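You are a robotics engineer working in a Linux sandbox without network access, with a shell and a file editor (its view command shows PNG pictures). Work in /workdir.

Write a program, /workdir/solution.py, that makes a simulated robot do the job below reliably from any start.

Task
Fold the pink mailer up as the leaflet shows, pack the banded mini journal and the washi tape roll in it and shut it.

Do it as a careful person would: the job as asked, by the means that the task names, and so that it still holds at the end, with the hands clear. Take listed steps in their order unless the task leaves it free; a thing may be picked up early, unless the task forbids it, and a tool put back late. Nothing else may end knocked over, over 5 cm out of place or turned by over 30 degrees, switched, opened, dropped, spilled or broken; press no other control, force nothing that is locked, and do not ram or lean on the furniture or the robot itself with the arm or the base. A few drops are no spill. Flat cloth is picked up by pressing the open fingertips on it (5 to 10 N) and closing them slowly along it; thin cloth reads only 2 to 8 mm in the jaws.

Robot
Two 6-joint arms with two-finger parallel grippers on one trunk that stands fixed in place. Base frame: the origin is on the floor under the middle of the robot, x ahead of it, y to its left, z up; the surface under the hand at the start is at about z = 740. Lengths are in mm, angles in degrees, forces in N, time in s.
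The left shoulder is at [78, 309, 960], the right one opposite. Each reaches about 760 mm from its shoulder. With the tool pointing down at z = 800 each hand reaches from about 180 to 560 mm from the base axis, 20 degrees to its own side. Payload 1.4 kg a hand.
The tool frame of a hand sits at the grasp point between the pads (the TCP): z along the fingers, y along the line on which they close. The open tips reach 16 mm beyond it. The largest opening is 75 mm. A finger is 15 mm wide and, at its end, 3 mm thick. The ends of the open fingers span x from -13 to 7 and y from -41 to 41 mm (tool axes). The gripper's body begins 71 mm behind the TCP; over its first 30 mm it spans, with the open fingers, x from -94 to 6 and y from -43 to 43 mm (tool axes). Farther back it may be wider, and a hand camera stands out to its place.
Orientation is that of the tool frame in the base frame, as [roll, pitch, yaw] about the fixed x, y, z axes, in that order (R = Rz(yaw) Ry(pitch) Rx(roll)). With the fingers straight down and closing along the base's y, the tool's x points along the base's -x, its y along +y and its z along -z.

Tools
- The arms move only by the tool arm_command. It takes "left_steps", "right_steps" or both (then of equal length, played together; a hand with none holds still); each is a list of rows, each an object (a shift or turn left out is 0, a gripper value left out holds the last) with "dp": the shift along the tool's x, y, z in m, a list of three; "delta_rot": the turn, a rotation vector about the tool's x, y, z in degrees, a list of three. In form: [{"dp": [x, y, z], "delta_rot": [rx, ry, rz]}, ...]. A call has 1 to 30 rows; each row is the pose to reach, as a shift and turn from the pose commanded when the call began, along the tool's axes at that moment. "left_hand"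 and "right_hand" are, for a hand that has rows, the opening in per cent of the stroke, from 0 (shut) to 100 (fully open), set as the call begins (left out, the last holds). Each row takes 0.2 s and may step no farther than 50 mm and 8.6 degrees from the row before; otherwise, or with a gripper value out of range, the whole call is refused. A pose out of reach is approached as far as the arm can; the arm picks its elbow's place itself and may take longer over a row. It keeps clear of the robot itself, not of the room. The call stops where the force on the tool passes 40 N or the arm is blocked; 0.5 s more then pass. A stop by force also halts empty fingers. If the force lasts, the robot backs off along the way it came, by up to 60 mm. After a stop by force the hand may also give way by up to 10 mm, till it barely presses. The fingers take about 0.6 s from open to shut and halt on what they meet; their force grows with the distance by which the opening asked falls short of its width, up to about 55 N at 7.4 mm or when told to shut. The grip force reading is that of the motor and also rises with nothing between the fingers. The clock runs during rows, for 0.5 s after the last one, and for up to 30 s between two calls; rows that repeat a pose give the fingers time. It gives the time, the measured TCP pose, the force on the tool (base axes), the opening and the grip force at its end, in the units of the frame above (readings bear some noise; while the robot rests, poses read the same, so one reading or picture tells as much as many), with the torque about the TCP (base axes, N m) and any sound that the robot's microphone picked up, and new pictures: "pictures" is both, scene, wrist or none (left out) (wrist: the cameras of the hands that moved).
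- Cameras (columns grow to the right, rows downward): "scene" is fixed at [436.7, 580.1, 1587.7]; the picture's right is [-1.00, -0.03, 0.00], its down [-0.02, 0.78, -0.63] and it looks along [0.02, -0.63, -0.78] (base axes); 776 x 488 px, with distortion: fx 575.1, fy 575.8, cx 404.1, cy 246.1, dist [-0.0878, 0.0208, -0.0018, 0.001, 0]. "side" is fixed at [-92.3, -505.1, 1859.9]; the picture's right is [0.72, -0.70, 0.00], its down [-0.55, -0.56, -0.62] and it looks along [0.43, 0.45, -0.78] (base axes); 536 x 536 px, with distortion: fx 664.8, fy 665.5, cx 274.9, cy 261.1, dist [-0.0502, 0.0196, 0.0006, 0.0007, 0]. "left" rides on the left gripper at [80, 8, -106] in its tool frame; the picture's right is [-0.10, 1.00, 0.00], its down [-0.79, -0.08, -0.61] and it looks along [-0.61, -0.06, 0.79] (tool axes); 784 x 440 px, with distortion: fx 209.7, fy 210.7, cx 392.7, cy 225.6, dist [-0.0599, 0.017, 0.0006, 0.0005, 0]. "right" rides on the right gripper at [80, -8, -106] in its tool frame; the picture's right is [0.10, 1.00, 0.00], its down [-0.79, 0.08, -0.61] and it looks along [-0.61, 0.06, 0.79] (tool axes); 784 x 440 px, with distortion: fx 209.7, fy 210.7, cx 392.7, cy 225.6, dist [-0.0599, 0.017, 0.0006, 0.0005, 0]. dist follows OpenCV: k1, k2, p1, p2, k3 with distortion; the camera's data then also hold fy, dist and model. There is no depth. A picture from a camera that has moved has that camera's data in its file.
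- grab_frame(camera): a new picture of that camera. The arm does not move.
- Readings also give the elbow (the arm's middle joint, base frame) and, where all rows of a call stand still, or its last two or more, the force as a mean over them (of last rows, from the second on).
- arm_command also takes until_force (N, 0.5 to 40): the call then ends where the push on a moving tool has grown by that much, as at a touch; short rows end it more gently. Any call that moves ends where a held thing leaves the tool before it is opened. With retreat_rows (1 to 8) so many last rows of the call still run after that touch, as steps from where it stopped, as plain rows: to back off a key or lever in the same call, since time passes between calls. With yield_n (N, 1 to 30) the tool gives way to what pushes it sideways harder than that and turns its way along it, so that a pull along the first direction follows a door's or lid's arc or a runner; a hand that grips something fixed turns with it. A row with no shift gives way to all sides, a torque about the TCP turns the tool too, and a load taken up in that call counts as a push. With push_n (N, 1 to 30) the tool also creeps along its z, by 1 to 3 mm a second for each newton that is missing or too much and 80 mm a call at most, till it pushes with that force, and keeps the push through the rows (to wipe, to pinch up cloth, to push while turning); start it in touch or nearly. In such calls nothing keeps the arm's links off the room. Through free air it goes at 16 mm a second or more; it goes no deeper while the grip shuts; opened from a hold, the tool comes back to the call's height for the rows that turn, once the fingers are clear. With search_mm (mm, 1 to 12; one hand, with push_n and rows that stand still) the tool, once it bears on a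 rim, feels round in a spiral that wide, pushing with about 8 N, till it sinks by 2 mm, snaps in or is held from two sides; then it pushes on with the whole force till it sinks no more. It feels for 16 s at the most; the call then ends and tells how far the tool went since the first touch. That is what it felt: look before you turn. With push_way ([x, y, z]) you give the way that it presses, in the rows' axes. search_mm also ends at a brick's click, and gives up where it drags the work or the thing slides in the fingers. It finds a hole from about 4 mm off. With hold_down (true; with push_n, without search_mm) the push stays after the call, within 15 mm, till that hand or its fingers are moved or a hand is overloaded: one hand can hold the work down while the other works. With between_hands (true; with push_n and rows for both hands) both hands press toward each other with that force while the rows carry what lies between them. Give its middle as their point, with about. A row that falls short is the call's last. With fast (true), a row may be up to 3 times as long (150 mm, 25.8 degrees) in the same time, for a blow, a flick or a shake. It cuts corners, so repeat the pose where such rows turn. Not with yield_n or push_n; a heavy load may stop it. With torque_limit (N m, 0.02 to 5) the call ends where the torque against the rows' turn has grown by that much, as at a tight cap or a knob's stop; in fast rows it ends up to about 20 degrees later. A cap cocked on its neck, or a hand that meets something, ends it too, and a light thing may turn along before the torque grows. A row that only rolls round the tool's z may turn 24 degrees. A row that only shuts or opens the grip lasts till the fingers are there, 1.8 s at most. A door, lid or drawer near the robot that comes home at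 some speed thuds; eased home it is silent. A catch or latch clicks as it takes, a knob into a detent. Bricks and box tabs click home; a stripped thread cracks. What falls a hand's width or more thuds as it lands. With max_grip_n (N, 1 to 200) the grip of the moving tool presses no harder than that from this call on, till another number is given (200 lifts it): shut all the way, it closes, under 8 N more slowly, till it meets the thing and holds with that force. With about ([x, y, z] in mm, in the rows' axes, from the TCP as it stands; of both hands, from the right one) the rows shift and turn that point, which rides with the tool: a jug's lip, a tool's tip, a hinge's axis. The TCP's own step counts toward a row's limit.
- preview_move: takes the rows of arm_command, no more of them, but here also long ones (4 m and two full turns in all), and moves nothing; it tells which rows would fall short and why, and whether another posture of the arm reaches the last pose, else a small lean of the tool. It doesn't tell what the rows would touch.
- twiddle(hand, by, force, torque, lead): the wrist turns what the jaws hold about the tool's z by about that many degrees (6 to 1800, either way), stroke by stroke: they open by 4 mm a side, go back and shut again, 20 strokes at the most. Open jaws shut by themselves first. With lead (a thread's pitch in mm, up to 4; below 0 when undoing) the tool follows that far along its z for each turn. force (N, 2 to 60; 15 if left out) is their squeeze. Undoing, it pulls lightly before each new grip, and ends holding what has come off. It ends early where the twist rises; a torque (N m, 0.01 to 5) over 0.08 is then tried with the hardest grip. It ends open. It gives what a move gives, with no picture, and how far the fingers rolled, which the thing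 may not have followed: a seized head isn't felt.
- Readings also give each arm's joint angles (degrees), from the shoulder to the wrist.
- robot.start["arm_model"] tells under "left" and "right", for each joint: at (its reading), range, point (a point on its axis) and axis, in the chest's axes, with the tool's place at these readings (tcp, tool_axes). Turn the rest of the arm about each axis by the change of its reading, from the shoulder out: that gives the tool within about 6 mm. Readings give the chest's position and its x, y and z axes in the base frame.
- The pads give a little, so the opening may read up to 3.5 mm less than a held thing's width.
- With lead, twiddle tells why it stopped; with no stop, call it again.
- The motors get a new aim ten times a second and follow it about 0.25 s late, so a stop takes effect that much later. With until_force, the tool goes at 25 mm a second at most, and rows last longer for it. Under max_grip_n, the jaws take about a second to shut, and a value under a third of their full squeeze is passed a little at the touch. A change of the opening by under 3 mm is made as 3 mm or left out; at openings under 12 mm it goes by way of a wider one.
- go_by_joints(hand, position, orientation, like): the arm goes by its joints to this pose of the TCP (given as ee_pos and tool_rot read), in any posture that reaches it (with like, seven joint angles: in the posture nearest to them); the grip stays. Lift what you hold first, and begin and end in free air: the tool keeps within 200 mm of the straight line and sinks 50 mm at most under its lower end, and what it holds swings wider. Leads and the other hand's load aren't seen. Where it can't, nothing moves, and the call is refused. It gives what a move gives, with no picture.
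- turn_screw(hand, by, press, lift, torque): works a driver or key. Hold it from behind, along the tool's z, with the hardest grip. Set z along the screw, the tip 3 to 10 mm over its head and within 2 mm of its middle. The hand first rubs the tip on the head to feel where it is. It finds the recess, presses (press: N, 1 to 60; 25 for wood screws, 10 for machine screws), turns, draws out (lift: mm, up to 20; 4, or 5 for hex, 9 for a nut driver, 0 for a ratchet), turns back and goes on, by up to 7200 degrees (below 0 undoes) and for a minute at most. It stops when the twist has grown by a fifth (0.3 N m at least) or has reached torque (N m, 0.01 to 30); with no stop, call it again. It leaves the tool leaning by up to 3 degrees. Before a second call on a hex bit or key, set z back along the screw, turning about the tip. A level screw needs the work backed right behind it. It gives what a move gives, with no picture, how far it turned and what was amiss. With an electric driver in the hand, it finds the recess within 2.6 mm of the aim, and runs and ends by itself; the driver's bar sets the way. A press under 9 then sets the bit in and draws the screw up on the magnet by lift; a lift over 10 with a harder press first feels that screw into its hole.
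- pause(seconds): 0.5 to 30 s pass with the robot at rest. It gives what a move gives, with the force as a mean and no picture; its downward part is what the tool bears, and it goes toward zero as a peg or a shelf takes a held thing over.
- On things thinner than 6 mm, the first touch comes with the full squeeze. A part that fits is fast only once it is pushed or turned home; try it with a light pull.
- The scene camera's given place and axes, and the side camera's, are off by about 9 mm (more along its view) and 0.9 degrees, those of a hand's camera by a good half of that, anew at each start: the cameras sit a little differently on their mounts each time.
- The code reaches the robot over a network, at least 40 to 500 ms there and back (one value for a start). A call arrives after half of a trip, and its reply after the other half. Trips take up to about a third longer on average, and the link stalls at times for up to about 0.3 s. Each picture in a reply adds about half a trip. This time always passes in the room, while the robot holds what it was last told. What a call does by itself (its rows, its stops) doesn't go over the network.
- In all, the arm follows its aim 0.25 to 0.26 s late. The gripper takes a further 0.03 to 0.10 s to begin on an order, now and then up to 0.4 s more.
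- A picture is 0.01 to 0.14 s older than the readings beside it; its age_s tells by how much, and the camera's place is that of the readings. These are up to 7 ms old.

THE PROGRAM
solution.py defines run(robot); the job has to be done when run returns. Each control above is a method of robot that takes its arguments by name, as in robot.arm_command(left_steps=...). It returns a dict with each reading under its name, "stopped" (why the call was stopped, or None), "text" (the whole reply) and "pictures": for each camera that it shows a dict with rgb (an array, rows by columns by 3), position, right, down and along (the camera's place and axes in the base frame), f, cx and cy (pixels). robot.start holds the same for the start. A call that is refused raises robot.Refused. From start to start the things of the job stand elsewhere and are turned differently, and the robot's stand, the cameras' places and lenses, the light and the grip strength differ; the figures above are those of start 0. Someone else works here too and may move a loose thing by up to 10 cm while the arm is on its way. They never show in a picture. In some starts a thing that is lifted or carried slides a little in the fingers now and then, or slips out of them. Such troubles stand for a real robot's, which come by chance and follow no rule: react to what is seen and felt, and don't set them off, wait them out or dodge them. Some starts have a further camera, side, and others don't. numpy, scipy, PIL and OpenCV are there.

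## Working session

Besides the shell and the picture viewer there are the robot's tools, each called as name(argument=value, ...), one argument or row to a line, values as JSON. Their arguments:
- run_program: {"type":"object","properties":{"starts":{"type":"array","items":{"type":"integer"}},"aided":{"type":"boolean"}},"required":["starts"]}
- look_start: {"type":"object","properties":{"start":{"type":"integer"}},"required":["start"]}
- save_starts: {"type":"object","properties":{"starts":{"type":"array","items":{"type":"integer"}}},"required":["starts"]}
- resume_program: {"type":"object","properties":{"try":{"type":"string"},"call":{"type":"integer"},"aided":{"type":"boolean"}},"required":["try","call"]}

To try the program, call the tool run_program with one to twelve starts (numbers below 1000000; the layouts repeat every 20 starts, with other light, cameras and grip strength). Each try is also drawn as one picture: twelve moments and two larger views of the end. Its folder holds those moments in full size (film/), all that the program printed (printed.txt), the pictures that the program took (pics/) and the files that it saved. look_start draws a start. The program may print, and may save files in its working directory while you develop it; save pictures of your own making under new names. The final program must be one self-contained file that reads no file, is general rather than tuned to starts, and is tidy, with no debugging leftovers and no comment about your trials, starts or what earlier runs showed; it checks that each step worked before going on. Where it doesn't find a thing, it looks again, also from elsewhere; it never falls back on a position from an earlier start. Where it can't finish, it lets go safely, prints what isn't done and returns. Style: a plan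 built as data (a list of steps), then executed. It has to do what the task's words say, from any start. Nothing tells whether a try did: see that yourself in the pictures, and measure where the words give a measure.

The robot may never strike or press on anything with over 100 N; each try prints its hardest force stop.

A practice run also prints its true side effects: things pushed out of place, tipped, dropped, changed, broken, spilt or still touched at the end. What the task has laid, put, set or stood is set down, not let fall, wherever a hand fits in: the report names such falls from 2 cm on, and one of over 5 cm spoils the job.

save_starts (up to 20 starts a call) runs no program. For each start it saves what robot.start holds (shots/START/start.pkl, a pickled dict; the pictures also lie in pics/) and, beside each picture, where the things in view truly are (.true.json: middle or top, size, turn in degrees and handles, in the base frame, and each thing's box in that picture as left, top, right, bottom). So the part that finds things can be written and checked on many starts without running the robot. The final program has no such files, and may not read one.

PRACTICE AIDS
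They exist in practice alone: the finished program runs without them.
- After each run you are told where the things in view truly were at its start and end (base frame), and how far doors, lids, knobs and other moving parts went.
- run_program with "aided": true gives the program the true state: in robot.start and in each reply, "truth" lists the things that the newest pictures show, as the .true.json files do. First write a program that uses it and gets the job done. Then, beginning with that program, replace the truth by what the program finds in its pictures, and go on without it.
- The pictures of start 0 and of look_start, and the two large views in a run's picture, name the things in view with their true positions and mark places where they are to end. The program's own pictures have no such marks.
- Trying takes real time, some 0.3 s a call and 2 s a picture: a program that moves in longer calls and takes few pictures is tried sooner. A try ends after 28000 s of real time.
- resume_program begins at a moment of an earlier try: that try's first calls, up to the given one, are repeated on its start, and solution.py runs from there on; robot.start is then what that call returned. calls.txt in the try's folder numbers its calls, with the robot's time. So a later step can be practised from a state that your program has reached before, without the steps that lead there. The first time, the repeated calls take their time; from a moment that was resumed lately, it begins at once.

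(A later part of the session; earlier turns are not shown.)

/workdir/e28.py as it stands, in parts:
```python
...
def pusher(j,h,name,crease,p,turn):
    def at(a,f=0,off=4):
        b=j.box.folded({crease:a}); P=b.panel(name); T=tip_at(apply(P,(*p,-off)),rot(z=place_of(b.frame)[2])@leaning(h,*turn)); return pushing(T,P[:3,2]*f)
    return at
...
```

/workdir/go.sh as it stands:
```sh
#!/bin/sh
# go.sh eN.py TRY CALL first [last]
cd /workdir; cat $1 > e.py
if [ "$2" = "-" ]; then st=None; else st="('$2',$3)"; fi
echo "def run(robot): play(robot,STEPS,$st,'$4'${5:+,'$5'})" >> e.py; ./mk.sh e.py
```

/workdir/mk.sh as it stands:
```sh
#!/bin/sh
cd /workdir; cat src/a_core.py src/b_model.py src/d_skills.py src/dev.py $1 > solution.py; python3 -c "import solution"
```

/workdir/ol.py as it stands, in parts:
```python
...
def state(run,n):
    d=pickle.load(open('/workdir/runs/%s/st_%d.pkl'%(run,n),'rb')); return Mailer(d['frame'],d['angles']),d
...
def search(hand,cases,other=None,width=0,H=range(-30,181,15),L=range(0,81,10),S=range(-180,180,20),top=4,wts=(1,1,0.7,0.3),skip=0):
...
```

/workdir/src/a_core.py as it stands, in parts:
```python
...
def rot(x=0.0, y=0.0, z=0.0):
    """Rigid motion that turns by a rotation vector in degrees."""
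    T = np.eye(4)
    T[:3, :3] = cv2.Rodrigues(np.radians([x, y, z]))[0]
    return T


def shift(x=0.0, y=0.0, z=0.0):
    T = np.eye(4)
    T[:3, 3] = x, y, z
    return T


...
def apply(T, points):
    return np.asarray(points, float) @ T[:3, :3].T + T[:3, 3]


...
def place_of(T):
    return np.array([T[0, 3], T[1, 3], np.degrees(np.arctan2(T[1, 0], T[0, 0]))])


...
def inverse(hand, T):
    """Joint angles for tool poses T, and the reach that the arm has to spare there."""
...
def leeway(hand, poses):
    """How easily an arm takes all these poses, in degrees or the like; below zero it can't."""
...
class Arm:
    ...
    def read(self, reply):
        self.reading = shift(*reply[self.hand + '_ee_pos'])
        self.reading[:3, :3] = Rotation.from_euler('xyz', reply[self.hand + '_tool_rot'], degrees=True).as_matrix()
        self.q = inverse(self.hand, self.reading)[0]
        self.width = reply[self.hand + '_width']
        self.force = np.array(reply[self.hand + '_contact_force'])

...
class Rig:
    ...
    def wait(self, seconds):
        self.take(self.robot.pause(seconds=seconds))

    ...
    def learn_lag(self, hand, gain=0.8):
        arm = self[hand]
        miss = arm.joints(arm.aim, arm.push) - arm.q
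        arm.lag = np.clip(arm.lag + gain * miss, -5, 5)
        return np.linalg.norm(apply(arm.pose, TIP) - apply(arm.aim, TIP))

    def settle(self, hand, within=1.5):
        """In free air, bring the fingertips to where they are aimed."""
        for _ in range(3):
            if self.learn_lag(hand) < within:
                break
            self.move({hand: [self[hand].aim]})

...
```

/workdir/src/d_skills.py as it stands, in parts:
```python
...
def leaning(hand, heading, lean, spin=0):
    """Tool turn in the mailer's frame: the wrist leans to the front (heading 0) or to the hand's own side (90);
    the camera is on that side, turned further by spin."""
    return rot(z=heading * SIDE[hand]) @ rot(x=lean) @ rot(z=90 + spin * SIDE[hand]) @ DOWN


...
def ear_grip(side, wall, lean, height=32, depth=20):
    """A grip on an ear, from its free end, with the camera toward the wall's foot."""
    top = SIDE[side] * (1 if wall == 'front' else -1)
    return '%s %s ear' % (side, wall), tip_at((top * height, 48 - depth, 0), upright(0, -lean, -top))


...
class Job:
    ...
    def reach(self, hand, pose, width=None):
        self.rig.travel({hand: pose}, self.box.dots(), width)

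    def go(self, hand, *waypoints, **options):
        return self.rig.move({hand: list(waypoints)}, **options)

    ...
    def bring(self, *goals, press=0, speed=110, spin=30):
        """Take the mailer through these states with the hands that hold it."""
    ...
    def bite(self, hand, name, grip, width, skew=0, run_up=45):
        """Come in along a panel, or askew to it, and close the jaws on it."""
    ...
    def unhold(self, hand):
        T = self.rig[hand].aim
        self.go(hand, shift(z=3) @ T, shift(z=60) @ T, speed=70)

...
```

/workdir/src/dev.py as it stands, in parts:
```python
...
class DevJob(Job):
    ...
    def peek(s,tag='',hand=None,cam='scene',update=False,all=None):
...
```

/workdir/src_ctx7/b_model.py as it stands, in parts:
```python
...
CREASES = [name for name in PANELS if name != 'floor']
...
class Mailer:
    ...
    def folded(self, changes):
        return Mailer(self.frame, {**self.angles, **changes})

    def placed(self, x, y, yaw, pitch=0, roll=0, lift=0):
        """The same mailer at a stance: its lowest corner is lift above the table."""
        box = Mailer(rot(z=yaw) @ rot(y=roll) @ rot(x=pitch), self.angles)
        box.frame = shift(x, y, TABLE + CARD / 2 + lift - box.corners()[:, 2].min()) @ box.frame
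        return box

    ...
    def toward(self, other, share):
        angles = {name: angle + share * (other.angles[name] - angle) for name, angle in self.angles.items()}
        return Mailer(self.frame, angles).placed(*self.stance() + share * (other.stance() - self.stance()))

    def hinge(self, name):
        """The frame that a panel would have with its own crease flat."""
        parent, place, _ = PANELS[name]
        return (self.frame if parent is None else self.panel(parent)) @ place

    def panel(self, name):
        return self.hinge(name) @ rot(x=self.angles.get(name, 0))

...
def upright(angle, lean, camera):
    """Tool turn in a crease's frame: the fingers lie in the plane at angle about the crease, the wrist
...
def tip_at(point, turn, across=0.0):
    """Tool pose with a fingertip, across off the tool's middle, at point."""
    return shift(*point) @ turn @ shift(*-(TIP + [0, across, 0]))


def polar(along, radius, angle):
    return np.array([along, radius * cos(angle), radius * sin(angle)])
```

```bash
cd /workdir; grep -l press_front runs/*/solution.py | head -20; grep -n -A22 "def press_front" runs/057_start0/solution.py | head -40; for r in 050 055 056 057 058; do echo "== $r"; head -c 2500 runs/${r}_start0/printed.txt; done
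```

```text
runs/059_start0/solution.py
runs/060_start0/solution.py
== 050
65 look back~69
    [354 171 -93  -2   0  -1] front=80 back=69 li=49
70 poked front=100 moved [-5 12 -1  2  0  1] | err [ 9.9 -8.5 -4.4] F [ 2.5 -1.3  1.2] w 0.0
72 look rfe=1 moved [-5 12 -1  2  0  2]
MARK 72 
77 poked back=77 lo=3 rbe=36 moved [-2 -4  9  0 -5 -1] | err [15.9 10.3 -7.5] F [ 3.5 -0.3  0.6] w 0.0
79 look back~78 rbe=22 moved [ -1 -11   0   0   0  -2]
MARK 79 
    [355 176 -93   0   0   0] front=80 back=78 li=50 rbe=22
== 055
11 thrust | err [ 2.7  0.5 -1. ] F [-11.9   0.8   4.7] w 44.9
13 flicked lt=9 li=94 | err [11.6  1.3 -1.2] F [-0.8 -3.2  2.2] w 44.1
17 look li=47
MARK 17 flick
    [ 391   70 -109    0    0   -1] li=47
22 in | err [-2.5  0.1  0.6] F [-1.8  2.2 -1.2] w 31.0
24 bitten moved [ 3 -3  0  0  0  0] | err [-1.5 -2.1 -2.9] F [-1.9  1.7  0.3] w 2.3
26 look li=49 moved [14  3 -3  0  0  0]
MARK 26 handle
    [362 205 -98  35   0   0] li=49
32 in | err [ 3.  -3.3 -0.1] F [ 2.  -0.8  0.9] w 55.1
34 bitten front~4 lo=3 moved [ 0 -1 -3  0  0  0] | err [ 0.9 -1.7 -3.3] F [-0.9  1.6 -0.4] w 2.0
37 twisted back~141 lbe=-9 lo=-3 li=44 rbe=-20 moved [ -4  -2 -17   8   9  -5] | err [  0.4  -3.6 -15.6] F [-2.3  1.5  1.3] w 3.2
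41 look lbe=-10 rbe=-6 moved [ 1  2 -2  0  1  0]
MARK 41 back
    [362 219 -98  35   0  -1] front=3 back=86 lbe=-10 li=49 rbe=-6
43 level li=45 moved [-4 -3 -7  1  4 -1]
45 look back~79 li=44 moved [  1 -12  -5   1   4  -2]
MARK 45 tilt
    [357 218 -65 -32   2  -2] back=79 lbe=-10 li=44 rbe=-6
51 in | err [-1.6 -2.1  3.4] F [ 0.9 -2.4  0.3] w 55.1
53 bitten | err [-2.6 -1.   2.3] F [ 0.4 -0.2 -0.9] w 2.0
55 twisted front=138 back~65 lfe=-4 lo=-1 rfe=-13 moved [ -7   0 -18 -10   4   5] | err [-3.4  8.2 -7.2] F [ 2.6 -3.3  0.7] w 2.9
60 look back~67 lfe=-4 moved [-3  7  0  0  0  1]
MARK 60 front
    [362 203 -92   0   0   0] front=84 back=67 lfe=-4 lbe=-10 li=44 rbe=-6
== 056
66 hold front=76 | err [ 1.7 -4.6 -3.2] F [ 1.1 -0.4 13.9] w 0.0
68 look front=76
76 a20 h14 r31 a15 back=85 lbe=0 | err [ 2.7 -0.8  2.4] F [-2.9  6.  -2.9] w 0.0
83 a140 h2 r61 a131 back=79 lbe=133 moved [ 2  0  0  0  0 -1] | err [ 18.  -23.2  -0.7] F [0.5 0.2 3.1] w 0.0
85 look back=65 lbe=56 moved [ 3  3  0  0  0 -3]
91 a20 h13 r31 a9 lfe=58 | err [ 2.6 -2.2  0.2] F [ 0.1 -2.  -0.2] w 0.0
98 a140 h11 r30 a134 lfe=142 | err [-1.4 -3.4 -1.4] F [-3.4  3.2 -3.2] w 0.0
100 look lfe=75
MARK 100 ears1
    [365 200 -95   0   0  -1] front=76 back=65 lfe=75 lbe=56 li=46 rbe=-6
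104 look 
109 hold rt~4 | err [ 1.9 -6.2 -3.1] F [-3.4  3.1 15.3] w 0.0
110 look rt~4
116 a20 h17 r29 a15 rfe=38 rt=0 | err [-5.1 -0.4  5.1] F [ 2.3 -3.7  0.4] w 0.0
123 a140 h10 r30 a126 rfe=123 rt=0 | err [ 4.3 -0.6 -1.8] F [ 3.6 -0.9  1.2] w 0.0
125 look rfe=64 rt=0
130 a20 h6 r37 a11 back=72 rbe=18 | err [ 3.4 -0.8 -5.6] F [-0.6  3.3 -1.5] w 0.0
137 a140 h16 r32 a135 back=72 rbe=133 | err [-0.1  3.   4.2] F [ 3.4 -2.9  1.5] w 0.0
139 look back=72
MARK 139 ears2
    [365 200 -95   0   0  -1] front=76 back=72 lfe=75 lbe=56 li=46 rfe=64 rbe=70
145 thrust | err [-9.   0.3  2.8] F [12.9 -1.8  2.2] w 45.2
147 flicked rt=28 ri=21 | err [ 6.3 -0.3 -7.2] F [ 7.5 -0.9  2.2] w 44.7
149 look rt=9 ri=6
MARK 149 flickR
    [365 200 -95   0   0  -1] front=76 back=72 lfe=75 lbe=56 li=46 rfe=64 rbe=70 rt=9 ri=6
150 !! right hand out of reach, approached as far as the arm can: row 5 (row 5: the arm would meet the robot's body; short by 17.0 mm and 5.0 degrees)
Traceback (most recent call last):
  File "solution.py", line 746, in run
    def run(robot): play(robot,STEPS,('055_start0',60),'ears1')
                    ~~~~^^^^^^^^^^^^^^^^^^^^^^^^^^^^^^^^^^^^^^^
  File "solution.py", line 719, in play
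    f(j); j.look(); j.mark(n); j.show()
    ~^^^
  File "solution.py", line 745, in <lambda>
    ('flickR',lambda j:j.flick('right')),('raiseR',lambda j:j.raise_flap('right',70,18)),('stay',s_stay),('rollR',lambda j:j.roll_flap('right'))]
                                                            ~~~~~~~~~~~~^^^^^^^^^^^^^^^
  File "solution.py", line 615, in raise_flap
    self.take_flap(hand, 25)
    ~~~~~~~~~~~~~~^^^^^^^^^^
  File "solution.py", line 586, in take_flap
    self.bite(hand, *flap_g== 057
145 nicked ro=6 rt=10 ri=10 | err [ 4.7  0.1 -8.7] F [ 4.7  0.4 -0.2] w 44.7
147 flicked ro=8 rt=11 ri=10 | err [ 9.7 -0.2 -3.2] F [7.1 0.1 0.4] w 44.7
149 flicked rt=29 ri=19 | err [ 8.3 -0.1 -1. ] F [5.5 1.4 3.7] w 44.7
151 flicked ro=5 rt=61 ri=20 | err [-17.    0.5   7.7] F [-2.1  3.4  2.1] w 44.4
153 flicked ro=5 rt=62 ri=18 | err [-18.8   0.7   5.3] F [ 2.5 -1.6  1.6] w 44.4
155 look rt=31 ri=6
MARK 155 flickR
    [365 200 -95   0   0  -1] front=76 back=72 lfe=75 lbe=56 li=46 rfe=64 rbe=70 rt=31 ri=6
160 in | err [2.  0.  1.5] F [ 1.4 -0.6  3.3] w 33.3
162 bitten rt=38 ri=13 | err [-1.5  1.6  2.7] F [ 0.7 -0.1  0.9] w 2.3
163 STOP stopped in row 14 (left hand): the force on the tool passed its limit 
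164 raised front=73 ro=33 rt=58 ri=15 moved [-12   3   2  -2   0   1] | err [0. 0. 0.] F [-0.9  1.   0.8] w 2.3
165 settled front=73 ro=33 rt=58 ri=15 moved [-12   3   2  -2   0   1] | err [0. 0. 0.] F [-0.9  1.   0.8] w 2.3
168 look front=71 ro=17 moved [-25   8   0   0   0  -1]
MARK 168 raiseR
    [375 224 -96   0   0  -1] front=71 back=72 lfe=75 lbe=56 li=46 rfe=64 rbe=70 ro=17 rt=32 ri=7
171 look 
177 in | err [-0.9 -1.4  0.1] F [-0.7  0.4  3.5] w 28.1
179 bitten moved [ 5 -1  1  0  0  1] | err [-1.6 -0.6  0.6] F [-0.2 -0.7 -0.5] w 2.0
181 stay lbe=82 ro~8 rt~28 moved [ 8 -5  1  0  0  2] | err [-1.9 -4.8  0.4] F [-1.1  2.   5.8] w 2.0
182 look lbe=82 ro~8 rt~28 moved [ 8 -5  1  0  0  2]
MARK 182 stay
    [369 217 -94   0   0  -1] front=71 back=90 lfe=75 lbe=82 li=45 rfe=64 rbe=70 ro=8 rt=28 ri=7
188 roll rfe=67 rt=109 ri=16 | err [-4.4  2.5  8.8] F [ 3.7 -1.9  1.8] w 48.4
190 roll front~74 rfe=85 rbe=88 rt=131 ri=16 | err [-5.   0.7  4.2] F [3.  0.  4.5] w 48.1
192 roll rfe=85 rbe=88 rt=131 ri=15 | err [-4.1  0.7  6.6] F [ 2.1 -2.9  1.2] w 35.7
194 roll rfe=86 rbe=88 rt=131 ri=15 | err [-2.7  0.2  5.6] F [ 6.4 -2.5  0.6] w 23.5
196 roll rfe=90 rbe=91 ro=11 rt=130 ri=14 | err [-1.1  2.5  7.3] F [-7.7  1.9  1. ] w 2.3
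199 look rfe=64 rbe=71 ro~8 rt~77 ri=7 moved [2 2 0 0 0 1]
MARK 199 rollR
    [371 215 -93   0   0  -1] front=72 back=90 lfe=74 lbe=81 li=45 rfe=64 rbe=71 ro=8 rt=77 ri=7
== 058
146 nicked ro=3 rt=6 ri=6 | err [-2.5 -0.4 -6.8] F [ 7.2  1.3 -0.7] w 44.7
148 nicked ro=6 rt=10 ri=9 | err [ 0.7 -0.5 -3.9] F [ 3.9  0.7 -0.3] w 44.7
150 nicked ro=8 rt=14 ri=13 | err [ 3.8 -0.7 -0.9] F [ 9.  -3.3  0.5] w 44.7
152 nicked rt=44 ri=18 | err [-3.2 -0.7  4.7] F [ 4.7 -2.5  0. ] w 44.4
154 flicked ro=5 rt=56 ri=18 | err [-11.7   0.7   2.3] F [ 3.8 -1.3  2.3] w 44.4
156 look rt=26 ri=5
MARK 156 flickR
    [365 200 -95   0   0  -1] front=76 back=72 lfe=75 lbe=56 li=46 rfe=64 rbe=70 rt=26 ri=5
162 in | err [ 1.7 -2.3 -0.6] F [0.9 0.3 0.4] w 35.4
164 bitten rt=37 ri=14 | err [-2.4 -0.2  1.7] F [ 1.6  1.1 -0.2] w 2.3
166 raised front=71 rfe=76 rbe=77 ro=59 rt=28 ri=7 | err [ 9.1 -2.4 -3.8] F [ 8.6 -5.5 -2.8] w 2.0
170 settled front=71 rfe=79 rbe=79 ro=64 rt=24 | err [ 4.1 -1.6 -0.6] F [ 3.9 -1.  -0.1] w 2.0
173 look front=71 ro=30 ri=8
MARK 173 raiseR
    [365 199 -95   0   0  -1] front=71 back=72 lfe=75 lbe=56 li=46 rfe=64 rbe=70 ro=30 rt=27 ri=8
176 look 
180 in | err [ 1.2 -0.9  1.7] F [ 1.  -2.9  1.7] w 28.1
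182 bitten moved [ 6 -3  1  0  0  0] | err [ 1.  -0.4  1.1] F [ 0.1 -1.  -0.2] w 2.0
184 stay ro~4 rt~32 moved [ 6 -3  0  0  0  0] | err [-0.3  0.2 -0.6] F [-2.  0. 10.] w 2.0
185 look ro~4 rt~32 moved [ 6 -3  0  0  0  0]
MARK 185 stay
    [361 193 -94   0   0  -1] front=71 back=91 lfe=75 lbe=83 li=46 rfe=64 rbe=70 ro=4 rt=32 ri=8
188 roll rbe=67 rt=29 moved [-5  1  0  0  0  1] | err [-14.4  -5.9  11.7] F [ 5.  -3.   0.3] w 48.1
190 roll front~85 rfe=54 rbe=67 rt=29 moved [-5  1  0  0  0  1] | err [-2.1  2.   3.9] F [-1.   2.8  2.4] w 48.1
192 roll front~87 rfe=44 rbe=67 rt=29 moved [-5  1  0  0  0  1] | err [ 1.2 -2.1  0.5] F [ 5.4 -0.8  1.8] w 36.0
194 roll front~84 rfe=45 rbe=67 rt=29 moved [-5  1  0  0  0  1] | err [ 3.6 -4.3 -2. ] F [ 7.6 -1.9  2. ] w 23.8
196 roll front~83 rfe=50 rbe=67 rt=29 moved [-5  1  0  0  0  1] | err [ 2.9 -4.9 -0.7] F [ 7.5 -2.9  0.9] w 0.0
199 look front~83 rfe=50 rbe=67 ro=4 moved [-5  1  0  0  0  1]
MARK 199 rollR
    [363 198 -94   0   0  -1] front=83 back=92 lfe=75 lbe=84 li=46 rfe=50 rbe=67 ro=4 rt=90 ri=90
```

```bash
cd /workdir; grep -n -A24 "def press_front" runs/060_start0/solution.py | head -30; for r in 059 060; do echo "== $r"; head -c 1200 runs/${r}_start0/printed.txt; done; echo; head -c 1200 runs/048_start0/printed.txt;  head -c 1000 runs/049_start0/printed.txt
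```

```text
660:    def press_front(self, hand, goal=160, radius=44):
661-        """Push the front wall over, well past upright, so that it springs back no further than that."""
662-        s, C, arm = SIDE[hand], self.box.hinge('front'), self.rig[hand]
663-        turn = rot(z=place_of(self.box.frame)[2]) @ leaning(hand, 50, 35)
664-
665-        def finger(angle, force=0, radius=radius):
666-            point = apply(C, polar(-s * 45, radius, angle) - polar(0, 4, angle + 90))
667-            return pushing(tip_at(point, turn), C[:3, :3] @ polar(0, force, min(angle + 115, 270)))
668-
669-        self.reach(hand, shift(z=45) @ finger(45, 0, 60)[0], 0)
670-        self.go(hand, finger(45, 0, 60), speed=60)
671-        self.rig.settle(hand, 2)
672-        free = arm.lag.copy()
673-        for angle in (80, 105, 125, 140, 152, goal, goal):
674-            self.go(hand, finger(angle, np.interp(angle, [80, 150], [0, 8])), speed=60)
675-            self.peek('a%d' % angle, hand)  #dev
676-            self.rig.learn_lag(hand, 0.6)
677-        self.rig.wait(20)
678-        self.peek('held', hand)  #dev
679-        arm.lag = free
680-        self.go(hand, finger(130, 3), finger(100), finger(70), finger(55, 0, 60), shift(z=45) @ finger(55, 0, 60)[0], speed=70)
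681-        self.box = self.box.folded({'front': 92})
682-
683-
684-# ---------------------------------------------------------------- development only
== 059
63 !! right hand out of reach, approached as far as the arm can: row 3 (row 3: the arm would meet the robot's body; short by 9.0 mm and 0.0 degrees)
65 a80 li=47 moved [-2  3  0  0  0  0] | err [ 4.4 -3.6 -4.9] F [ 1.5 -0.8  0.3] w 0.0
67 a105 front=109 li=47 moved [-2  2 -1  0  0  0] | err [ 5.1  1.1 -8.6] F [ 3.6 -4.1  0.2] w 0.0
69 a125 front=124 li=47 moved [-2  3 -1  0  0  0] | err [ 7.3 -3.5 -8.8] F [ 2.  -1.9  0.9] w 0.0
71 a140 front=135 li=47 moved [-2  3 -1  0  0  0] | err [ 7.  -7.1 -7.4] F [-2.9  0.8  4.1] w 0.0
73 a152 front=138 li=47 rfe=-3 moved [-2  3 -1  0  0  0] | err [  7.2 -12.4  -2.4] F [ 5.4 -3.9  9.3] w 0.0
75 a160 front=140 lfe=-8 li=47 rfe=-7 moved [-2  3 -1  0  0  0] | err [  7.5 -13.5   1.3] F [ 5.9 -5.4 12.1] w 0.0
77 a160 front=142 lfe=-12 li=47 rfe=-11 moved [-2  3 -1  0  0  0] | err [  7.3 -12.    0.5] F [ 5.  -5.9 13. ] w 0.0
79 held front=144 lfe=-17 li=47 rfe=-17 moved [-3  4 -1  0  0  1] | err [  6.8 -10.7  -0.1] F [ 5.8 -5.5 12.2] w 0.0
80 !! right hand out of reach, approached as far as the arm can: row 9 (row 9: the arm would meet the robot's body; short by 11.0 mm and 0.0 degrees)
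81 look front=86 li=47 rfe=-5 moved [-3  4  0  0  0  1]
MARK 81== 060
62 look 
66 hold front=78 | err [-1.8 -1.  -2.5] F [ 0.9 -0.7 17.7] w 0.0
67 look front=78
75 a20 h3 r39 a25 back=18 lbe=-2 rbe=-2 | err [  2.6 -14.9 -10.1] F [ 0.6 -0.8 -0.5] w 0.0
81 a135 h19 r31 a127 back=18 lbe=-2 rbe=-2 | err [0.9 4.7 5.9] F [ 2.5 -1.3  1.1] w 0.0
84 a170 h10 r28 a163 back=19 lbe=-2 rbe=-2 | err [ 4.8  1.2 -3.2] F [ 0.4 -0.9  2.4] w 0.0
87 look back=19 lbe=-2 rbe=-2
95 a20 h19 r26 a21 rfe=41 | err [-8.7  1.2  7.7] F [ 1.1 -4.2  0.1] w 0.0
101 a135 h11 r29 a128 rfe=126 | err [ 2.3 -3.8 -2. ] F [ 3.3 -2.1  1.8] w 0.0
104 a170 h11 r30 a156 rfe=158 | err [ 3.8  1.7 -1. ] F [ 2.  -0.   0.9] w 0.0
107 look rfe=96
MARK 107 ears1
    [361 204 -93   0   0  -1] front=76 back=19 lfe=-4 li=44 rfe=96
111 look 
116 hold moved [-2  1 -1  0  0  0] | err [ 0.5 -1.6 -2.5] F [-1.4 -0.2 14.2] w 0.0
117 look moved [-2  1 -1  0  0  0]
122 a20 h13 r32 a14 lfe=58 | err [2.  0.8 1.3] F [-1.1 -3.   0.6] w 0.0
128 a135 h11 r30 a125 lfe=134 | err [-2.9 -2.1 -1.3] F [-1.3  3.1 -0.8] w 0.0
131 a170 h11 r32 a160 lfe=162 | err [-1.3  0.7 -0.5] F [ 1.8 -2.4  1.4] w 0.0
134 look lfe=97
141 a20 h11 r33 a23 back=18 | err [ 2.  -6.3 -0.7] F [-1.6  2.5 -1.3] w 0.0
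147 a135 h16 r26 a127 back=18 | e
11 thrust | err [ 3.  -0.5 -1.3] F [-10.9   1.1   5.5] w 44.9
13 flicked li=48 | err [ 12.2 -12.9  -9.6] F [-0.2 -1.4  0.4] w 44.1
17 look lt=1 li=48
MARK 17 
23 in | err [-1.   1.1  1.3] F [-1.5  2.4 -1.4] w 31.0
25 bitten moved [ 3 -1  0  0  0 -1] | err [-1.5  0.  -1.2] F [-0.8  0.5 -0.2] w 2.3
27 swung lt=8 li=116 moved [ 4 -4  0  0  0 -1] | err [ 2.   0.9 -6.1] F [-2.4 -2.6  2.7] w 2.3
29 back lt=1 li=55 moved [ 5 -6  0  0  0 -2] | err [-1.3 -0.9 -5.4] F [ 2.3 -3.2  0.1] w 2.3
MARK 29 
31 look lt=1 li=54 moved [13  2 -2  0  0 -1]
MARK 31 
36 in | err [ 2.5  0.4 -0.8] F [ 0.9 -1.4  1.2] w 55.1
38 bitten moved [ 0 -1 -2  0  0  0] | err [ 0.2  2.1 -2.6] F [-1.3  0.2 -1.7] w 2.0
MARK 38 
40 twisted li=49 rbe=-5 moved [-4  0 -5  3  4 -1] | err [-1.9 -1.7 -4.4] F [-0.4  1.7  2.4] w 2.0
MARK 40 
42 held li=49 rbe=-5 moved [-4  0 -5  3  4 -1] | err [-1.9 -1.9 -4.5] F [-0.1 -0.3 -0.2] w 2.0
44 eased lo=2 li=50 moved [ 1  1 -3 -1  1  1] | err [-0.5  3.5 -0.5] F [0.6 0.5 2.7] w 2.0
46 look lo=2 li=50 moved [ 1  1 -2  0  1  1]
MARK 46 
48 look moved [ 1 -9 -1  2  4 -2]
MARK 48 
54 in | err [-2.2 -0.9  5.4] F [ 0.5 -0.8  2.7] w 55.1
56 bitten | err [-2.7 -0.6  1.4] F [-0.2  1.  -0.9] w 2.0
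MARK 56 
58 twisted fr=134 moved [-1 -3 -7 -4  0  2] | err [-1.4  2.2 -1.2] F [-0.2 -2.7 -0.5] w 2.0
MARK 58 
60 held fr=134 moved [-1 -3 -6 -4  0  2] | err [-1.9  2.6 -0.9] F [-0.2 -0.9 -0.5] w 2.0
62 eased fr=84 moved [-1  4  3 -2  0  0] | err [-5.5  2.2  7.4] F [0.5 1.2 2.7] w 2.0
64 look fr=80 moved [-1  4  2 -2  0  0]
MARK 64 
```

```bash
cd /workdir; cat > e29.py <<'E'
exec(open('/workdir/e28.py').read())
def walls(j,tag): j.peek(tag,cam='scene side',all=('front','back','right outer','right front ear','right back ear'))
def s_band(j):
    walls(j,'held'); j.unhold('left'); walls(j,'unheld'); j.rig.wait(20); walls(j,'20s')
    at=pusher(j,'left','front','front',(-20,45),(60,30,-160))
    j.reach('left',at(74,off=20)[0],0); j.rig.settle('left',2)
    for a in (85,92,97):
        j.go('left',at(a,0.5),speed=30); walls(j,'at %d'%a)
    j.go('left',at(74,off=20),speed=20); walls(j,'off'); j.rig.wait(20); walls(j,'20s')
    at=pusher(j,'left','lid','back',(-98,70),(95,25,-105))
    j.reach('left',at(62,off=22)[0],0); j.rig.settle('left',2)
    for a in (80,90,96):
        j.go('left',at(a,0.3),speed=40); walls(j,'at %d'%a)
    j.go('left',at(62,off=22),speed=30); walls(j,'off'); j.rig.wait(20); walls(j,'20s')
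STEPS=[('band',s_band)]
E
./go.sh e29.py 077_start0 142 band
```

```text
(no output)
```

resume_program(
  try="077_start0",
  call=142,
  aided=true,
)

```text
start 0: the program ran to its end; ended at 486 s after 47 calls; force stops 0; side effects: mailer right side is still touched; picture: runs/079_start0/film.png
truly, at the start (base frame, mm): pink mailer middle [390.0, 70.0, 741.0], turned -108.0 degrees; banded mini journal middle [508.0, -229.0, 752.0], turned -5.0 degrees; pink mailer inside top [394.0, 69.0, 743.0], turned -108.0 degrees; washi tape roll middle [495.0, -323.0, 752.0], turned 171.0 degrees; order board middle [503.0, -269.0, 742.0], turned -9.0 degrees; pink mailer right inner wall middle [333.0, -102.0, 741.0], turned to -0.0 degrees (shut 90.0, open 0.0); pink mailer right wall top middle [343.0, -72.0, 741.0], turned to -0.0 degrees (shut 90.0, open 0.0); pink mailer right back ear middle [431.0, -57.0, 741.0], turned to 0.0 degrees (shut 90.0, open 0.0); pink mailer right outer wall middle [353.0, -42.0, 741.0], turned to -0.0 degrees (shut 90.0, open 0.0); pink mailer right lid wing middle [511.0, -73.0, 741.0], turned to 0.0 degrees (shut 90.0, open 0.0); pink mailer right front ear middle [281.0, -7.0, 741.0], turned to -0.0 degrees (shut 90.0, open 0.0); pink mailer left front ear middle [349.0, 197.0, 741.0], turned to -0.0 degrees (shut 90.0, open 0.0); pink mailer back wall middle [467.0, 45.0, 741.0], turned to -0.0 degrees (shut 90.0, open 0.0); pink mailer left inner wall middle [447.0, 242.0, 741.0], turned to -0.0 degrees (shut 90.0, open 0.0); pink mailer lid middle [542.0, 20.0, 741.0], turned to -0.0 degrees (shut 90.0, open 0.0); pink mailer left wall top middle [437.0, 212.0, 741.0], turned to -0.0 degrees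 (shut 90.0, open 0.0)
truly, at the end (base frame, mm): pink mailer middle [345.0, 165.0, 744.0], turned -76.0 degrees; banded mini journal middle [508.0, -229.0, 752.0], turned -5.0 degrees; pink mailer inside top [349.0, 166.0, 746.0], turned -76.0 degrees; washi tape roll middle [495.0, -323.0, 752.0], turned 171.0 degrees; pink mailer right front ear middle [332.0, 71.0, 778.0], turned to 80.2 degrees (shut 90.0, open 0.0); pink mailer right wall top middle [376.0, 45.0, 793.0], turned to 44.0 degrees (shut 90.0, open 0.0); pink mailer right outer wall middle [371.0, 62.0, 767.0], turned to 51.0 degrees (shut 90.0, open 0.0); pink mailer right inner wall middle [377.0, 51.0, 824.0], turned to 5.6 degrees (shut 90.0, open 0.0); pink mailer right back ear middle [406.0, 90.0, 776.0], turned to 83.1 degrees (shut 90.0, open 0.0); pink mailer left lid wing middle [416.0, 283.0, 840.0], turned to -0.3 degrees (shut 90.0, open 0.0); pink mailer tuck flap middle [469.0, 195.0, 908.0], turned to -0.0 degrees (shut 90.0, open 0.0); pink mailer front wall middle [290.0, 152.0, 776.0], turned to 77.8 degrees (shut 90.0, open 0.0); pink mailer lid middle [438.0, 188.0, 840.0], turned to -0.7 degrees (shut 90.0, open 0.0); pink mailer right lid wing middle [461.0, 93.0, 840.0], turned to 0.1 degrees (shut 90.0, open 0.0); pink mailer left back ear middle [383.0, 285.0, 766.0], turned to -7.0 degrees (shut 90.0, open 0.0); pink mailer back wall middle [406.0, 180.0, 768.0], turned to 68.8 degrees (shut 90.0, open 0.0)
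truly, parts that move: pink mailer right inner wall turns from 90 (shut) to 0 (open) degrees: -0 at the start, -0 to 19.2 on the way, 5.6 at the end; pink mailer right wall top turns from 90 (shut) to 0 (open) degrees: -0 at the start, -0 to 93 on the way, 44 at the end; pink mailer right back ear turns from 90 (shut) to 0 (open) degrees: 0 at the start, 0 to 91.2 on the way, 83.1 at the end; pink mailer right outer wall turns from 90 (shut) to 0 (open) degrees: -0 at the start, -0 to 90 on the way, 51 at the end; pink mailer right lid wing turns from 90 (shut) to 0 (open) degrees: 0 at the start, 0 to 0.1 on the way, 0.1 at the end; pink mailer right front ear turns from 90 (shut) to 0 (open) degrees: -0 at the start, -0.5 to 154.9 on the way, 80.2 at the end; pink mailer left front ear turns from 90 (shut) to 0 (open) degrees: -0 at the start, -4.5 to -0 on the way, -4.4 at the end; pink mailer back wall turns from 90 (shut) to 0 (open) degrees: -0 at the start, -0 to 68.8 on the way, 68.8 at the end
144 held front=77 back=66 ro=51 rfe=80 rbe=83
147 unheld front=77 back=66 ro=51 rfe=80 rbe=83
150 20s front=77 back=66 ro=51 rfe=80 rbe=83
157 at 85 front=78 back=66 ro=51 rfe=80 rbe=83 moved [0 5 0 0 0 0]
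160 at 92 front=78 back=67 ro=51 rfe=80 rbe=83 moved [-1  9  1 -1  0  1]
163 at 97 front=78 back=67 ro=51 rfe=80 rbe=83 moved [-1 14  1  0  0  1]
166 off front=78 back=67 ro=51 rfe=80 rbe=83 moved [-1 14  0  0  0  1]
169 20s front=78 back=67 ro=51 rfe=80 rbe=83 moved [-1 14  0  0  0  1]
  route lack 12 [ 18.9  25.3  30.  133.3] [ 23.6  95.4 201.2 275.5]
176 at 80 front=78 back=67 ro=50 rfe=80 rbe=83 moved [ 27 -14   7  -7  -1  10]
179 at 90 front=78 back=67 ro=50 rfe=80 rbe=83 moved [ 31 -16   2  -2   0  13]
182 at 96 front=78 back=68 ro=50 rfe=80 rbe=83 moved [ 33 -11   1   0  -1  16]
185 off front=78 back=69 ro=51 rfe=80 rbe=83 moved [ 35 -12   4  -4  -1  16]
188 20s front=78 back=69 ro=51 rfe=80 rbe=83 moved [ 35 -12   3  -3  -1  16]
189 look back=69 lbe=-7 moved [ 35 -12   3  -3  -1  16]
MARK 189 band
    [345 165 -77  -3   0  -1] front=78 back=69 lfe=-4 lbe=-7 li=44 rfe=80 rbe=83 ro=51 rt=44 ri=6
```

```bash
cd /workdir; ls runs/055_start0/*.pkl; cat > e30.py <<'E'
def w(j,tag): j.peek(tag,'right',cam='scene side',all=('back',))
def s_test(j):
    j.bite('right',*ear_grip('right','back',20),55,18); assert j.rig['right'].width>1
    def st(a):
        B=j.box.folded({'back':a,'right back ear':0}); k=np.clip((a-18)/142,0,1)
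        return B.placed(360,220,-98,35).toward(B.placed(357,130,-98,5,-7,86),k)
    def free(tag):
        T=j.rig['right'].aim; j.go('right',T,T,T,width=45); w(j,tag+' open')
        a=j.seen.angles['back']; j.bring(st(a)); j.rig.settle('right'); w(j,tag+' rest')
        T=j.rig['right'].aim; j.go('right',T,width=0,max_grip_n=200,dwell=3)
    j.bring(st(125)); w(j,'125'); j.rig.wait(15); j.bring(st(68)); free('a')
    j.bring(st(40)); w(j,'40'); j.bring(st(60)); free('b')
    j.bring(st(115)); w(j,'115'); j.rig.wait(15); j.bring(st(80)); free('c')
STEPS=[('test',s_test)]
E
./go.sh e30.py 055_start0 26 test
```

```text
runs/055_start0/st_17.pkl
runs/055_start0/st_26.pkl
runs/055_start0/st_41.pkl
runs/055_start0/st_45.pkl
runs/055_start0/st_60.pkl
```

resume_program(
  try="055_start0",
  call=26,
  aided=true,
)

```text
start 0: the program ran to its end; ended at 138 s after 47 calls; force stops 0; side effects: mailer left inner is still touched; picture: runs/080_start0/film.png
truly, at the start (base frame, mm): pink mailer middle [390.0, 70.0, 741.0], turned -108.0 degrees; banded mini journal middle [508.0, -229.0, 752.0], turned -5.0 degrees; pink mailer inside top [394.0, 69.0, 743.0], turned -108.0 degrees; washi tape roll middle [495.0, -323.0, 752.0], turned 171.0 degrees; order board middle [503.0, -269.0, 742.0], turned -9.0 degrees; pink mailer right inner wall middle [333.0, -102.0, 741.0], turned to -0.0 degrees (shut 90.0, open 0.0); pink mailer right wall top middle [343.0, -72.0, 741.0], turned to -0.0 degrees (shut 90.0, open 0.0); pink mailer right back ear middle [431.0, -57.0, 741.0], turned to 0.0 degrees (shut 90.0, open 0.0); pink mailer right outer wall middle [353.0, -42.0, 741.0], turned to -0.0 degrees (shut 90.0, open 0.0); pink mailer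 right lid wing middle [511.0, -73.0, 741.0], turned to 0.0 degrees (shut 90.0, open 0.0); pink mailer right front ear middle [281.0, -7.0, 741.0], turned to -0.0 degrees (shut 90.0, open 0.0); pink mailer left front ear middle [349.0, 197.0, 741.0], turned to -0.0 degrees (shut 90.0, open 0.0); pink mailer back wall middle [467.0, 45.0, 741.0], turned to -0.0 degrees (shut 90.0, open 0.0); pink mailer left inner wall middle [447.0, 242.0, 741.0], turned to -0.0 degrees (shut 90.0, open 0.0); pink mailer lid middle [542.0, 20.0, 741.0], turned to -0.0 degrees (shut 90.0, open 0.0); pink mailer left wall top middle [437.0, 212.0, 741.0], turned to -0.0 degrees (shut 90.0, open 0.0)
truly, at the end (base frame, mm): pink mailer middle [362.0, 207.0, 795.0], turned -94.0 degrees; banded mini journal middle [508.0, -229.0, 752.0], turned -5.0 degrees; pink mailer inside top [365.0, 206.0, 798.0], turned -94.0 degrees; washi tape roll middle [495.0, -323.0, 752.0], turned 171.0 degrees; pink mailer left inner wall middle [366.0, 378.0, 832.0], turned to 41.4 degrees (shut 90.0, open 0.0); pink mailer right lid wing middle [417.0, 91.0, 913.0], turned to -1.5 degrees (shut 90.0, open 0.0); pink mailer left wall top middle [372.0, 355.0, 812.0], turned to -0.4 degrees (shut 90.0, open 0.0); pink mailer right back ear middle [403.0, 91.0, 833.0], turned to 2.0 degrees (shut 90.0, open 0.0); pink mailer left outer wall middle [370.0, 323.0, 808.0], turned to 1.3 degrees (shut 90.0, open 0.0); pink mailer left front ear middle [299.0, 322.0, 774.0], turned to 0.0 degrees (shut 90.0, open 0.0); pink mailer right outer wall middle [353.0, 90.0, 783.0], turned to 0.5 degrees (shut 90.0, open 0.0); pink mailer right wall top middle [351.0, 58.0, 780.0], turned to 0.5 degrees (shut 90.0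, open 0.0); pink mailer left back ear middle [420.0, 304.0, 856.0], turned to -0.6 degrees (shut 90.0, open 0.0); pink mailer right inner wall middle [348.0, 27.0, 777.0], turned to 0.3 degrees (shut 90.0, open 0.0); pink mailer lid middle [424.0, 189.0, 923.0], turned to -0.7 degrees (shut 90.0, open 0.0); pink mailer back wall middle [412.0, 198.0, 846.0], turned to 56.2 degrees (shut 90.0, open 0.0)
truly, parts that move: pink mailer right inner wall turns from 90 (shut) to 0 (open) degrees: -0 at the start, -0.1 to 0.3 on the way, 0.3 at the end; pink mailer right wall top turns from 90 (shut) to 0 (open) degrees: -0 at the start, -0.1 to 0.5 on the way, 0.5 at the end; pink mailer right back ear turns from 90 (shut) to 0 (open) degrees: 0 at the start, -2.5 to 17.5 on the way, 2 at the end; pink mailer right outer wall turns from 90 (shut) to 0 (open) degrees: -0 at the start, -1.1 to 1.5 on the way, 0.5 at the end; pink mailer right lid wing turns from 90 (shut) to 0 (open) degrees: 0 at the start, -1.5 to 9 on the way, -1.5 at the end; pink mailer right front ear turns from 90 (shut) to 0 (open) degrees: -0 at the start, -0 to -0 on the way, 0 at the end; pink mailer left front ear turns from 90 (shut) to 0 (open) degrees: -0 at the start, -0 to -0 on the way, 0 at the end; pink mailer back wall turns from 90 (shut) to 0 (open) degrees: -0 at the start, -1.1 to 71.1 on the way, 56.2 at the end
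32 in | err [1.2 0.2 1.1] F [ 3.2 -2.1  3.1] w 55.1
34 bitten lo=3 moved [ 0 -1 -3 -1  0  0] | err [ 0.1  0.8 -2. ] F [-1.2  1.7 -0.8] w 2.0
37 125 back~121 moved [-10  -5  -2   2   1  -1] | err [-6.1 -4.3  0. ] F [-2.3  1.4  2. ] w 2.0
42 a open back=69 moved [-14  -6 -24   0  10   0] | err [-2.2  1.1  1.5] F [ 0.4 -2.2 -0.3] w 45.5
47 a rest back=69 moved [-14  -7 -25   0   9   0] | err [ 0.1 -0.2 -0.8] F [-1.7  0.6 -1.1] w 45.5
51 40 back=51 moved [-12 -12 -11  -3  12   0] | err [ 1.3  6.9 -0.3] F [ 4.8 -1.6  4.3] w 2.0
55 b open back=63 moved [-14 -14 -19  -1   8   0] | err [ 1.  -1.1  0.1] F [-1.3  1.5 -1.4] w 44.7
58 b rest back=63 moved [-17 -12 -20   0   8  -1] | err [ 0.1 -0.   0.5] F [-1.   1.6 -1.5] w 44.7
62 115 back~66 moved [-24 -11 -44   0  16  -1] | err [ 1.4 -0.8 -0.8] F [-0.6  2.   1.1] w 0.0
67 c open back=62 moved [-17 -11 -29  -1  11  -1] | err [ 0.1 -0.5  2.2] F [-0.4 -1.   0.4] w 45.2
71 c rest back=53 moved [-16  -8 -21  -1   9   0] | err [-0.4 -0.4  1.3] F [ 0.7 -2.1  0.4] w 45.2
73 look back=56 li=41 moved [-16  -8 -21  -1   9   0]
MARK 73 test
    [363 207 -94  25   6  -2] back=56 li=41
```

```bash
cd /workdir; cat > e31.py <<'E'
def s_test(j):
    hand='right'; name='right front ear'; C=j.box.hinge(name); s,t=1,-1
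    def w(tag): j.peek(tag,cam='scene side',all=(name,'front'))
    def finger(angle,side,h=22,radius=36):
        point=apply(C,polar(-s*t*h,radius,angle)-side*polar(0,5,angle+90))
        turn=rot(z=place_of(j.box.frame)[2])@leaning(hand,80,25,np.interp(angle,[20,115,165],(0,-35,-75)))
        return tip_at(point,turn)@shift(x=4)
    def push(a0,goals,side,rest):
        j.reach(hand,finger(a0,side,80),0); j.rig.settle(hand,2); j.go(hand,finger(a0,side),speed=50); w('in')
        for a in goals:
            j.go(hand,*[finger(b,side) for b in np.linspace(a0,a,4)],speed=50); j.rig.learn_lag(hand,0.5); j.rig.wait(10); w('at %d'%a)
            j.go(hand,*[finger(b,side) for b in np.linspace(a,a0,4)],speed=50); w('  rest')
        j.go(hand,finger(a0,side,80),speed=50)
    push(105,(70,55,40),-1,0)
    push(30,(85,100,115,130),1,0)
STEPS=[('test',s_test)]
E
./go.sh e31.py 077_start0 102 test
```

```text
(no output)
```

resume_program(
  try="077_start0",
  call=102,
  aided=true,
)

```text
start 0: the program ran to its end; ended at 432 s after 64 calls; force stops 0; side effects: mailer is still touched; picture: runs/081_start0/film.png
truly, at the start (base frame, mm): pink mailer middle [390.0, 70.0, 741.0], turned -108.0 degrees; banded mini journal middle [508.0, -229.0, 752.0], turned -5.0 degrees; pink mailer inside top [394.0, 69.0, 743.0], turned -108.0 degrees; washi tape roll middle [495.0, -323.0, 752.0], turned 171.0 degrees; order board middle [503.0, -269.0, 742.0], turned -9.0 degrees; pink mailer right inner wall middle [333.0, -102.0, 741.0], turned to -0.0 degrees (shut 90.0, open 0.0); pink mailer right wall top middle [343.0, -72.0, 741.0], turned to -0.0 degrees (shut 90.0, open 0.0); pink mailer right back ear middle [431.0, -57.0, 741.0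], turned to 0.0 degrees (shut 90.0, open 0.0); pink mailer right outer wall middle [353.0, -42.0, 741.0], turned to -0.0 degrees (shut 90.0, open 0.0); pink mailer right lid wing middle [511.0, -73.0, 741.0], turned to 0.0 degrees (shut 90.0, open 0.0); pink mailer right front ear middle [281.0, -7.0, 741.0], turned to -0.0 degrees (shut 90.0, open 0.0); pink mailer left front ear middle [349.0, 197.0, 741.0], turned to -0.0 degrees (shut 90.0, open 0.0); pink mailer back wall middle [467.0, 45.0, 741.0], turned to -0.0 degrees (shut 90.0, open 0.0); pink mailer left inner wall middle [447.0, 242.0, 741.0], turned to -0.0 degrees (shut 90.0, open 0.0); pink mailer lid middle [542.0, 20.0, 741.0], turned to -0.0 degrees (shut 90.0, open 0.0); pink mailer left wall top middle [437.0, 212.0, 741.0], turned to -0.0 degrees (shut 90.0, open 0.0)
truly, at the end (base frame, mm): pink mailer middle [360.0, 201.0, 741.0], turned -92.0 degrees; banded mini journal middle [508.0, -229.0, 752.0], turned -5.0 degrees; pink mailer inside top [364.0, 201.0, 743.0], turned -92.0 degrees; washi tape roll middle [495.0, -323.0, 752.0], turned 171.0 degrees; pink mailer front wall middle [301.0, 203.0, 769.0], turned to 74.4 degrees (shut 90.0, open 0.0); pink mailer right front ear middle [319.0, 111.0, 774.0], turned to 73.5 degrees (shut 90.0, open 0.0); pink mailer left front ear middle [303.0, 310.0, 768.0], turned to -4.4 degrees (shut 90.0, open 0.0); pink mailer left outer wall middle [364.0, 319.0, 742.0], turned to 0.5 degrees (shut 90.0, open 0.0); pink mailer back wall middle [423.0, 199.0, 768.0], turned to 66.1 degrees (shut 90.0, open 0.0); pink mailer right outer wall middle [356.0, 84.0, 741.0], turned to 0.0 degrees (shut 90.0, open 0.0); pink mailer right wall top middle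 [355.0, 51.0, 742.0], turned to 0.4 degrees (shut 90.0, open 0.0); pink mailer left back ear middle [429.0, 306.0, 765.0], turned to -9.5 degrees (shut 90.0, open 0.0); pink mailer right back ear middle [400.0, 112.0, 776.0], turned to 83.1 degrees (shut 90.0, open 0.0); pink mailer left wall top middle [365.0, 351.0, 742.0], turned to 0.5 degrees (shut 90.0, open 0.0); pink mailer right inner wall middle [354.0, 20.0, 742.0], turned to 0.3 degrees (shut 90.0, open 0.0); pink mailer left inner wall middle [365.0, 374.0, 762.0], turned to 44.2 degrees (shut 90.0, open 0.0)
truly, parts that move: pink mailer right inner wall turns from 90 (shut) to 0 (open) degrees: -0 at the start, -0 to 0.4 on the way, 0.3 at the end; pink mailer right wall top turns from 90 (shut) to 0 (open) degrees: -0 at the start, -0 to 0.6 on the way, 0.4 at the end; pink mailer right back ear turns from 90 (shut) to 0 (open) degrees: 0 at the start, 0 to 83.3 on the way, 83.1 at the end; pink mailer right outer wall turns from 90 (shut) to 0 (open) degrees: -0 at the start, -0 to -0 on the way, 0 at the end; pink mailer right lid wing turns from 90 (shut) to 0 (open) degrees: 0 at the start, 0 to 0.1 on the way, 0.1 at the end; pink mailer right front ear turns from 90 (shut) to 0 (open) degrees: -0 at the start, -0.5 to 154.9 on the way, 73.5 at the end; pink mailer left front ear turns from 90 (shut) to 0 (open) degrees: -0 at the start, -4.5 to -0 on the way, -4.4 at the end; pink mailer back wall turns from 90 (shut) to 0 (open) degrees: -0 at the start, -0 to 66.1 on the way, 66.1 at the end
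108 in rfe=80 front=77
112 at 70 rfe=57 front=77
115   rest rfe=63 front=77
119 at 55 rfe=46 front=77
122   rest rfe=63 front=77
126 at 40 rfe=33 front=77
129   rest rfe=56 front=76
136 in rfe=61 front=76
140 at 85 rfe=99 front=78
143   rest rfe=74 front=78
147 at 100 rfe=107 front=78
150   rest rfe=74 front=73
154 at 115 rfe=115 front=78
157   rest rfe=74 front=74
161 at 130 rfe=126 front=78 moved [ 2 -1  0  0  0  0]
164   rest rfe=74 front=74 moved [ 2 -1  0  0  0  0]
166 look front=74 rfe=74 moved [ 2 -1  0  0  0  0]
MARK 166 test
    [360 201 -92   0   0  -1] front=74 back=66 lfe=-4 lbe=-10 li=44 rfe=74 rbe=83
```

```bash
cd /workdir
cat > o2.py <<'E'
from ol import *
B,d=state('077_start0',142)
for pos in ((358,200,-93),(340,130,-93),(350,225,-93)):
  for back in (66,78,90):
    b=B.placed(*pos).folded({'back':back}); o=[]
    for x,lean,cam in ((-30,0,-1),(-30,20,-1),(-40,40,-1),(-30,0,1),(-30,-20,1),(-40,-40,1)):
        T=b.panel('flap')@tip_at((x,31,0),upright(0,lean,cam)); o.append(leeway('left',[T]))
    print(pos,back,np.array(o), inverse('left',T)[0])
def on(name,crease,p,angles): return [(b,apply(b.panel(name),p)) for b in [B.folded({crease:a,'back':90}) for a in angles]]
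print('front'); search('right',on('front','front',(-45,45,-12),(72,92)),None,top=6)
E
python3 o2.py
```

```text
(358, 200, -93) 66 [-32.  -31.7 -34.5 -32.7 -32.2 -34.1] [-10.2  77.7  13.8 122.1  56.5  75.6]
(358, 200, -93) 78 [-9.5 -6.6 -8.3 -6.6 -2.5 -2.9] [-11.9  47.7  65.3  90.9  54.8  72.1]
(358, 200, -93) 90 [14.6 16.8 13.  15.9 18.2 15.1] [-14.4  30.7  91.3  72.9  52.4  67.9]
(340, 130, -93) 66 [-31.  -28.9 -29.3 -32.8 -30.5 -13.2] [ -2.1  60.3  47.1 101.2  52.3  84.2]
(340, 130, -93) 78 [-11.6  -1.5   3.7  -4.6   4.6   9.2] [-2.8 38.9 79.8 78.8 51.5 82.8]
(340, 130, -93) 90 [13.4 21.3 24.6 15.9 24.1 27. ] [ -3.8  22.4 103.2  61.   50.4  81.1]
(350, 225, -93) 66 [-32.6 -33.  -36.5 -33.  -33.1 -35.6] [-13.2  77.8  13.8 123.6  58.2  72.6]
(350, 225, -93) 78 [-5.9 -5.6 -9.8 -4.6 -2.6 -5. ] [-15.4  47.9  65.1  93.   56.2  68.3]
(350, 225, -93) 90 [15.9 16.1 10.  16.5 17.1 12. ] [-18.4  31.4  90.4  76.   53.6  63.1]
front
  6.5 (15, 20, 80) [ 6.5 38.5 10.3]
  6.2 (30, 30, 60) [ 7.5 38.5  8.9]
  5.7 (30, 20, 60) [ 5.7 38.7 14.9]
  5.6 (60, 30, 40) [ 5.6 38.9 10.7]
  5.5 (45, 20, 60) [ 5.5 38.7  9.8]
  5.1 (45, 30, 40) [ 5.1 38.9 13. ]
```

```bash
cd /workdir; cat > o2.py <<'E'
from ol import *
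B,d=state('077_start0',142)
for pos in ((358,200,-93),(340,130,-93),(350,225,-93),(350,225,-80)):
  for back in (62,78,90):
    b=B.placed(*pos).folded({'back':back}); o=[]
    for lean,cam in ((45,-1),(60,-1),(75,-1),(90,-1),(-45,1),(-60,1),(-75,1),(-90,1)):
        T=b.panel('lid')@tip_at((-57,80,0),upright(0,lean,cam)); o.append(leeway('left',[T]))
    print(pos,back,np.array(o), inverse('left',T)[0])
E
python3 o2.py
```

```text
(358, 200, -93) 62 [-34.6 -40.  -50.6 -72.5 -28.6 -25.3 -30.  -46.7] [-18.4  92.3  43.  134.7  21.4  28.9]
(358, 200, -93) 78 [  0.6  -8.1 -25.  -52.1   4.3  -2.1 -14.8 -38.9] [-19.6  84.4  58.7 126.9  22.6  12.9]
(358, 200, -93) 90 [ 13.5  -2.2 -27.1 -61.1  20.2  10.6  -6.5 -34. ] [-20.6  80.4  67.5 122.   23.6   0.9]
(340, 130, -93) 62 [-22.9 -18.3 -24.2 -55.4  -7.1  -5.1  -9.2 -34.5] [ -9.5  83.1  64.4 122.5  12.5  28.9]
(340, 130, -93) 78 [ 13.9  10.6  -3.  -49.1  17.8  15.4   5.1 -29. ] [-10.2  77.5  75.5 117.   13.2  12.9]
(340, 130, -93) 90 [ 29.2  16.7  -7.8 -61.1  34.3  29.5  14.6 -24.8] [-10.9  74.5  82.7 112.8  13.9   0.9]
(350, 225, -93) 62 [-36.5 -42.5 -53.1 -72.5 -30.4 -28.4 -33.2 -47.3] [-21.9  92.7  42.  135.3  24.9  28.9]
(350, 225, -93) 78 [ -1.7 -11.8 -28.7 -52.4   1.6  -5.6 -18.4 -39.4] [-23.3  84.8  57.8 127.4  26.3  12.9]
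(350, 225, -93) 90 [  8.   -8.4 -32.  -61.1  16.7   6.2 -10.6 -34.7] [-24.5  80.9  66.5 122.7  27.5   0.9]
(350, 225, -80) 62 [-18.3 -19.4 -27.8 -52.2  -7.5  -7.4 -12.8 -32.4] [-27.5  81.6  67.9 120.4  17.5  28.9]
(350, 225, -80) 78 [ 11.3   5.1 -10.5 -49.1  14.9  10.6  -0.8 -27.3] [-28.6  76.4  78.3 115.3  18.6  12.9]
(350, 225, -80) 90 [ 21.7   6.4 -20.  -61.1  29.8  22.6   6.8 -23.3] [-29.5  73.6  85.  111.3  19.5   0.9]
```

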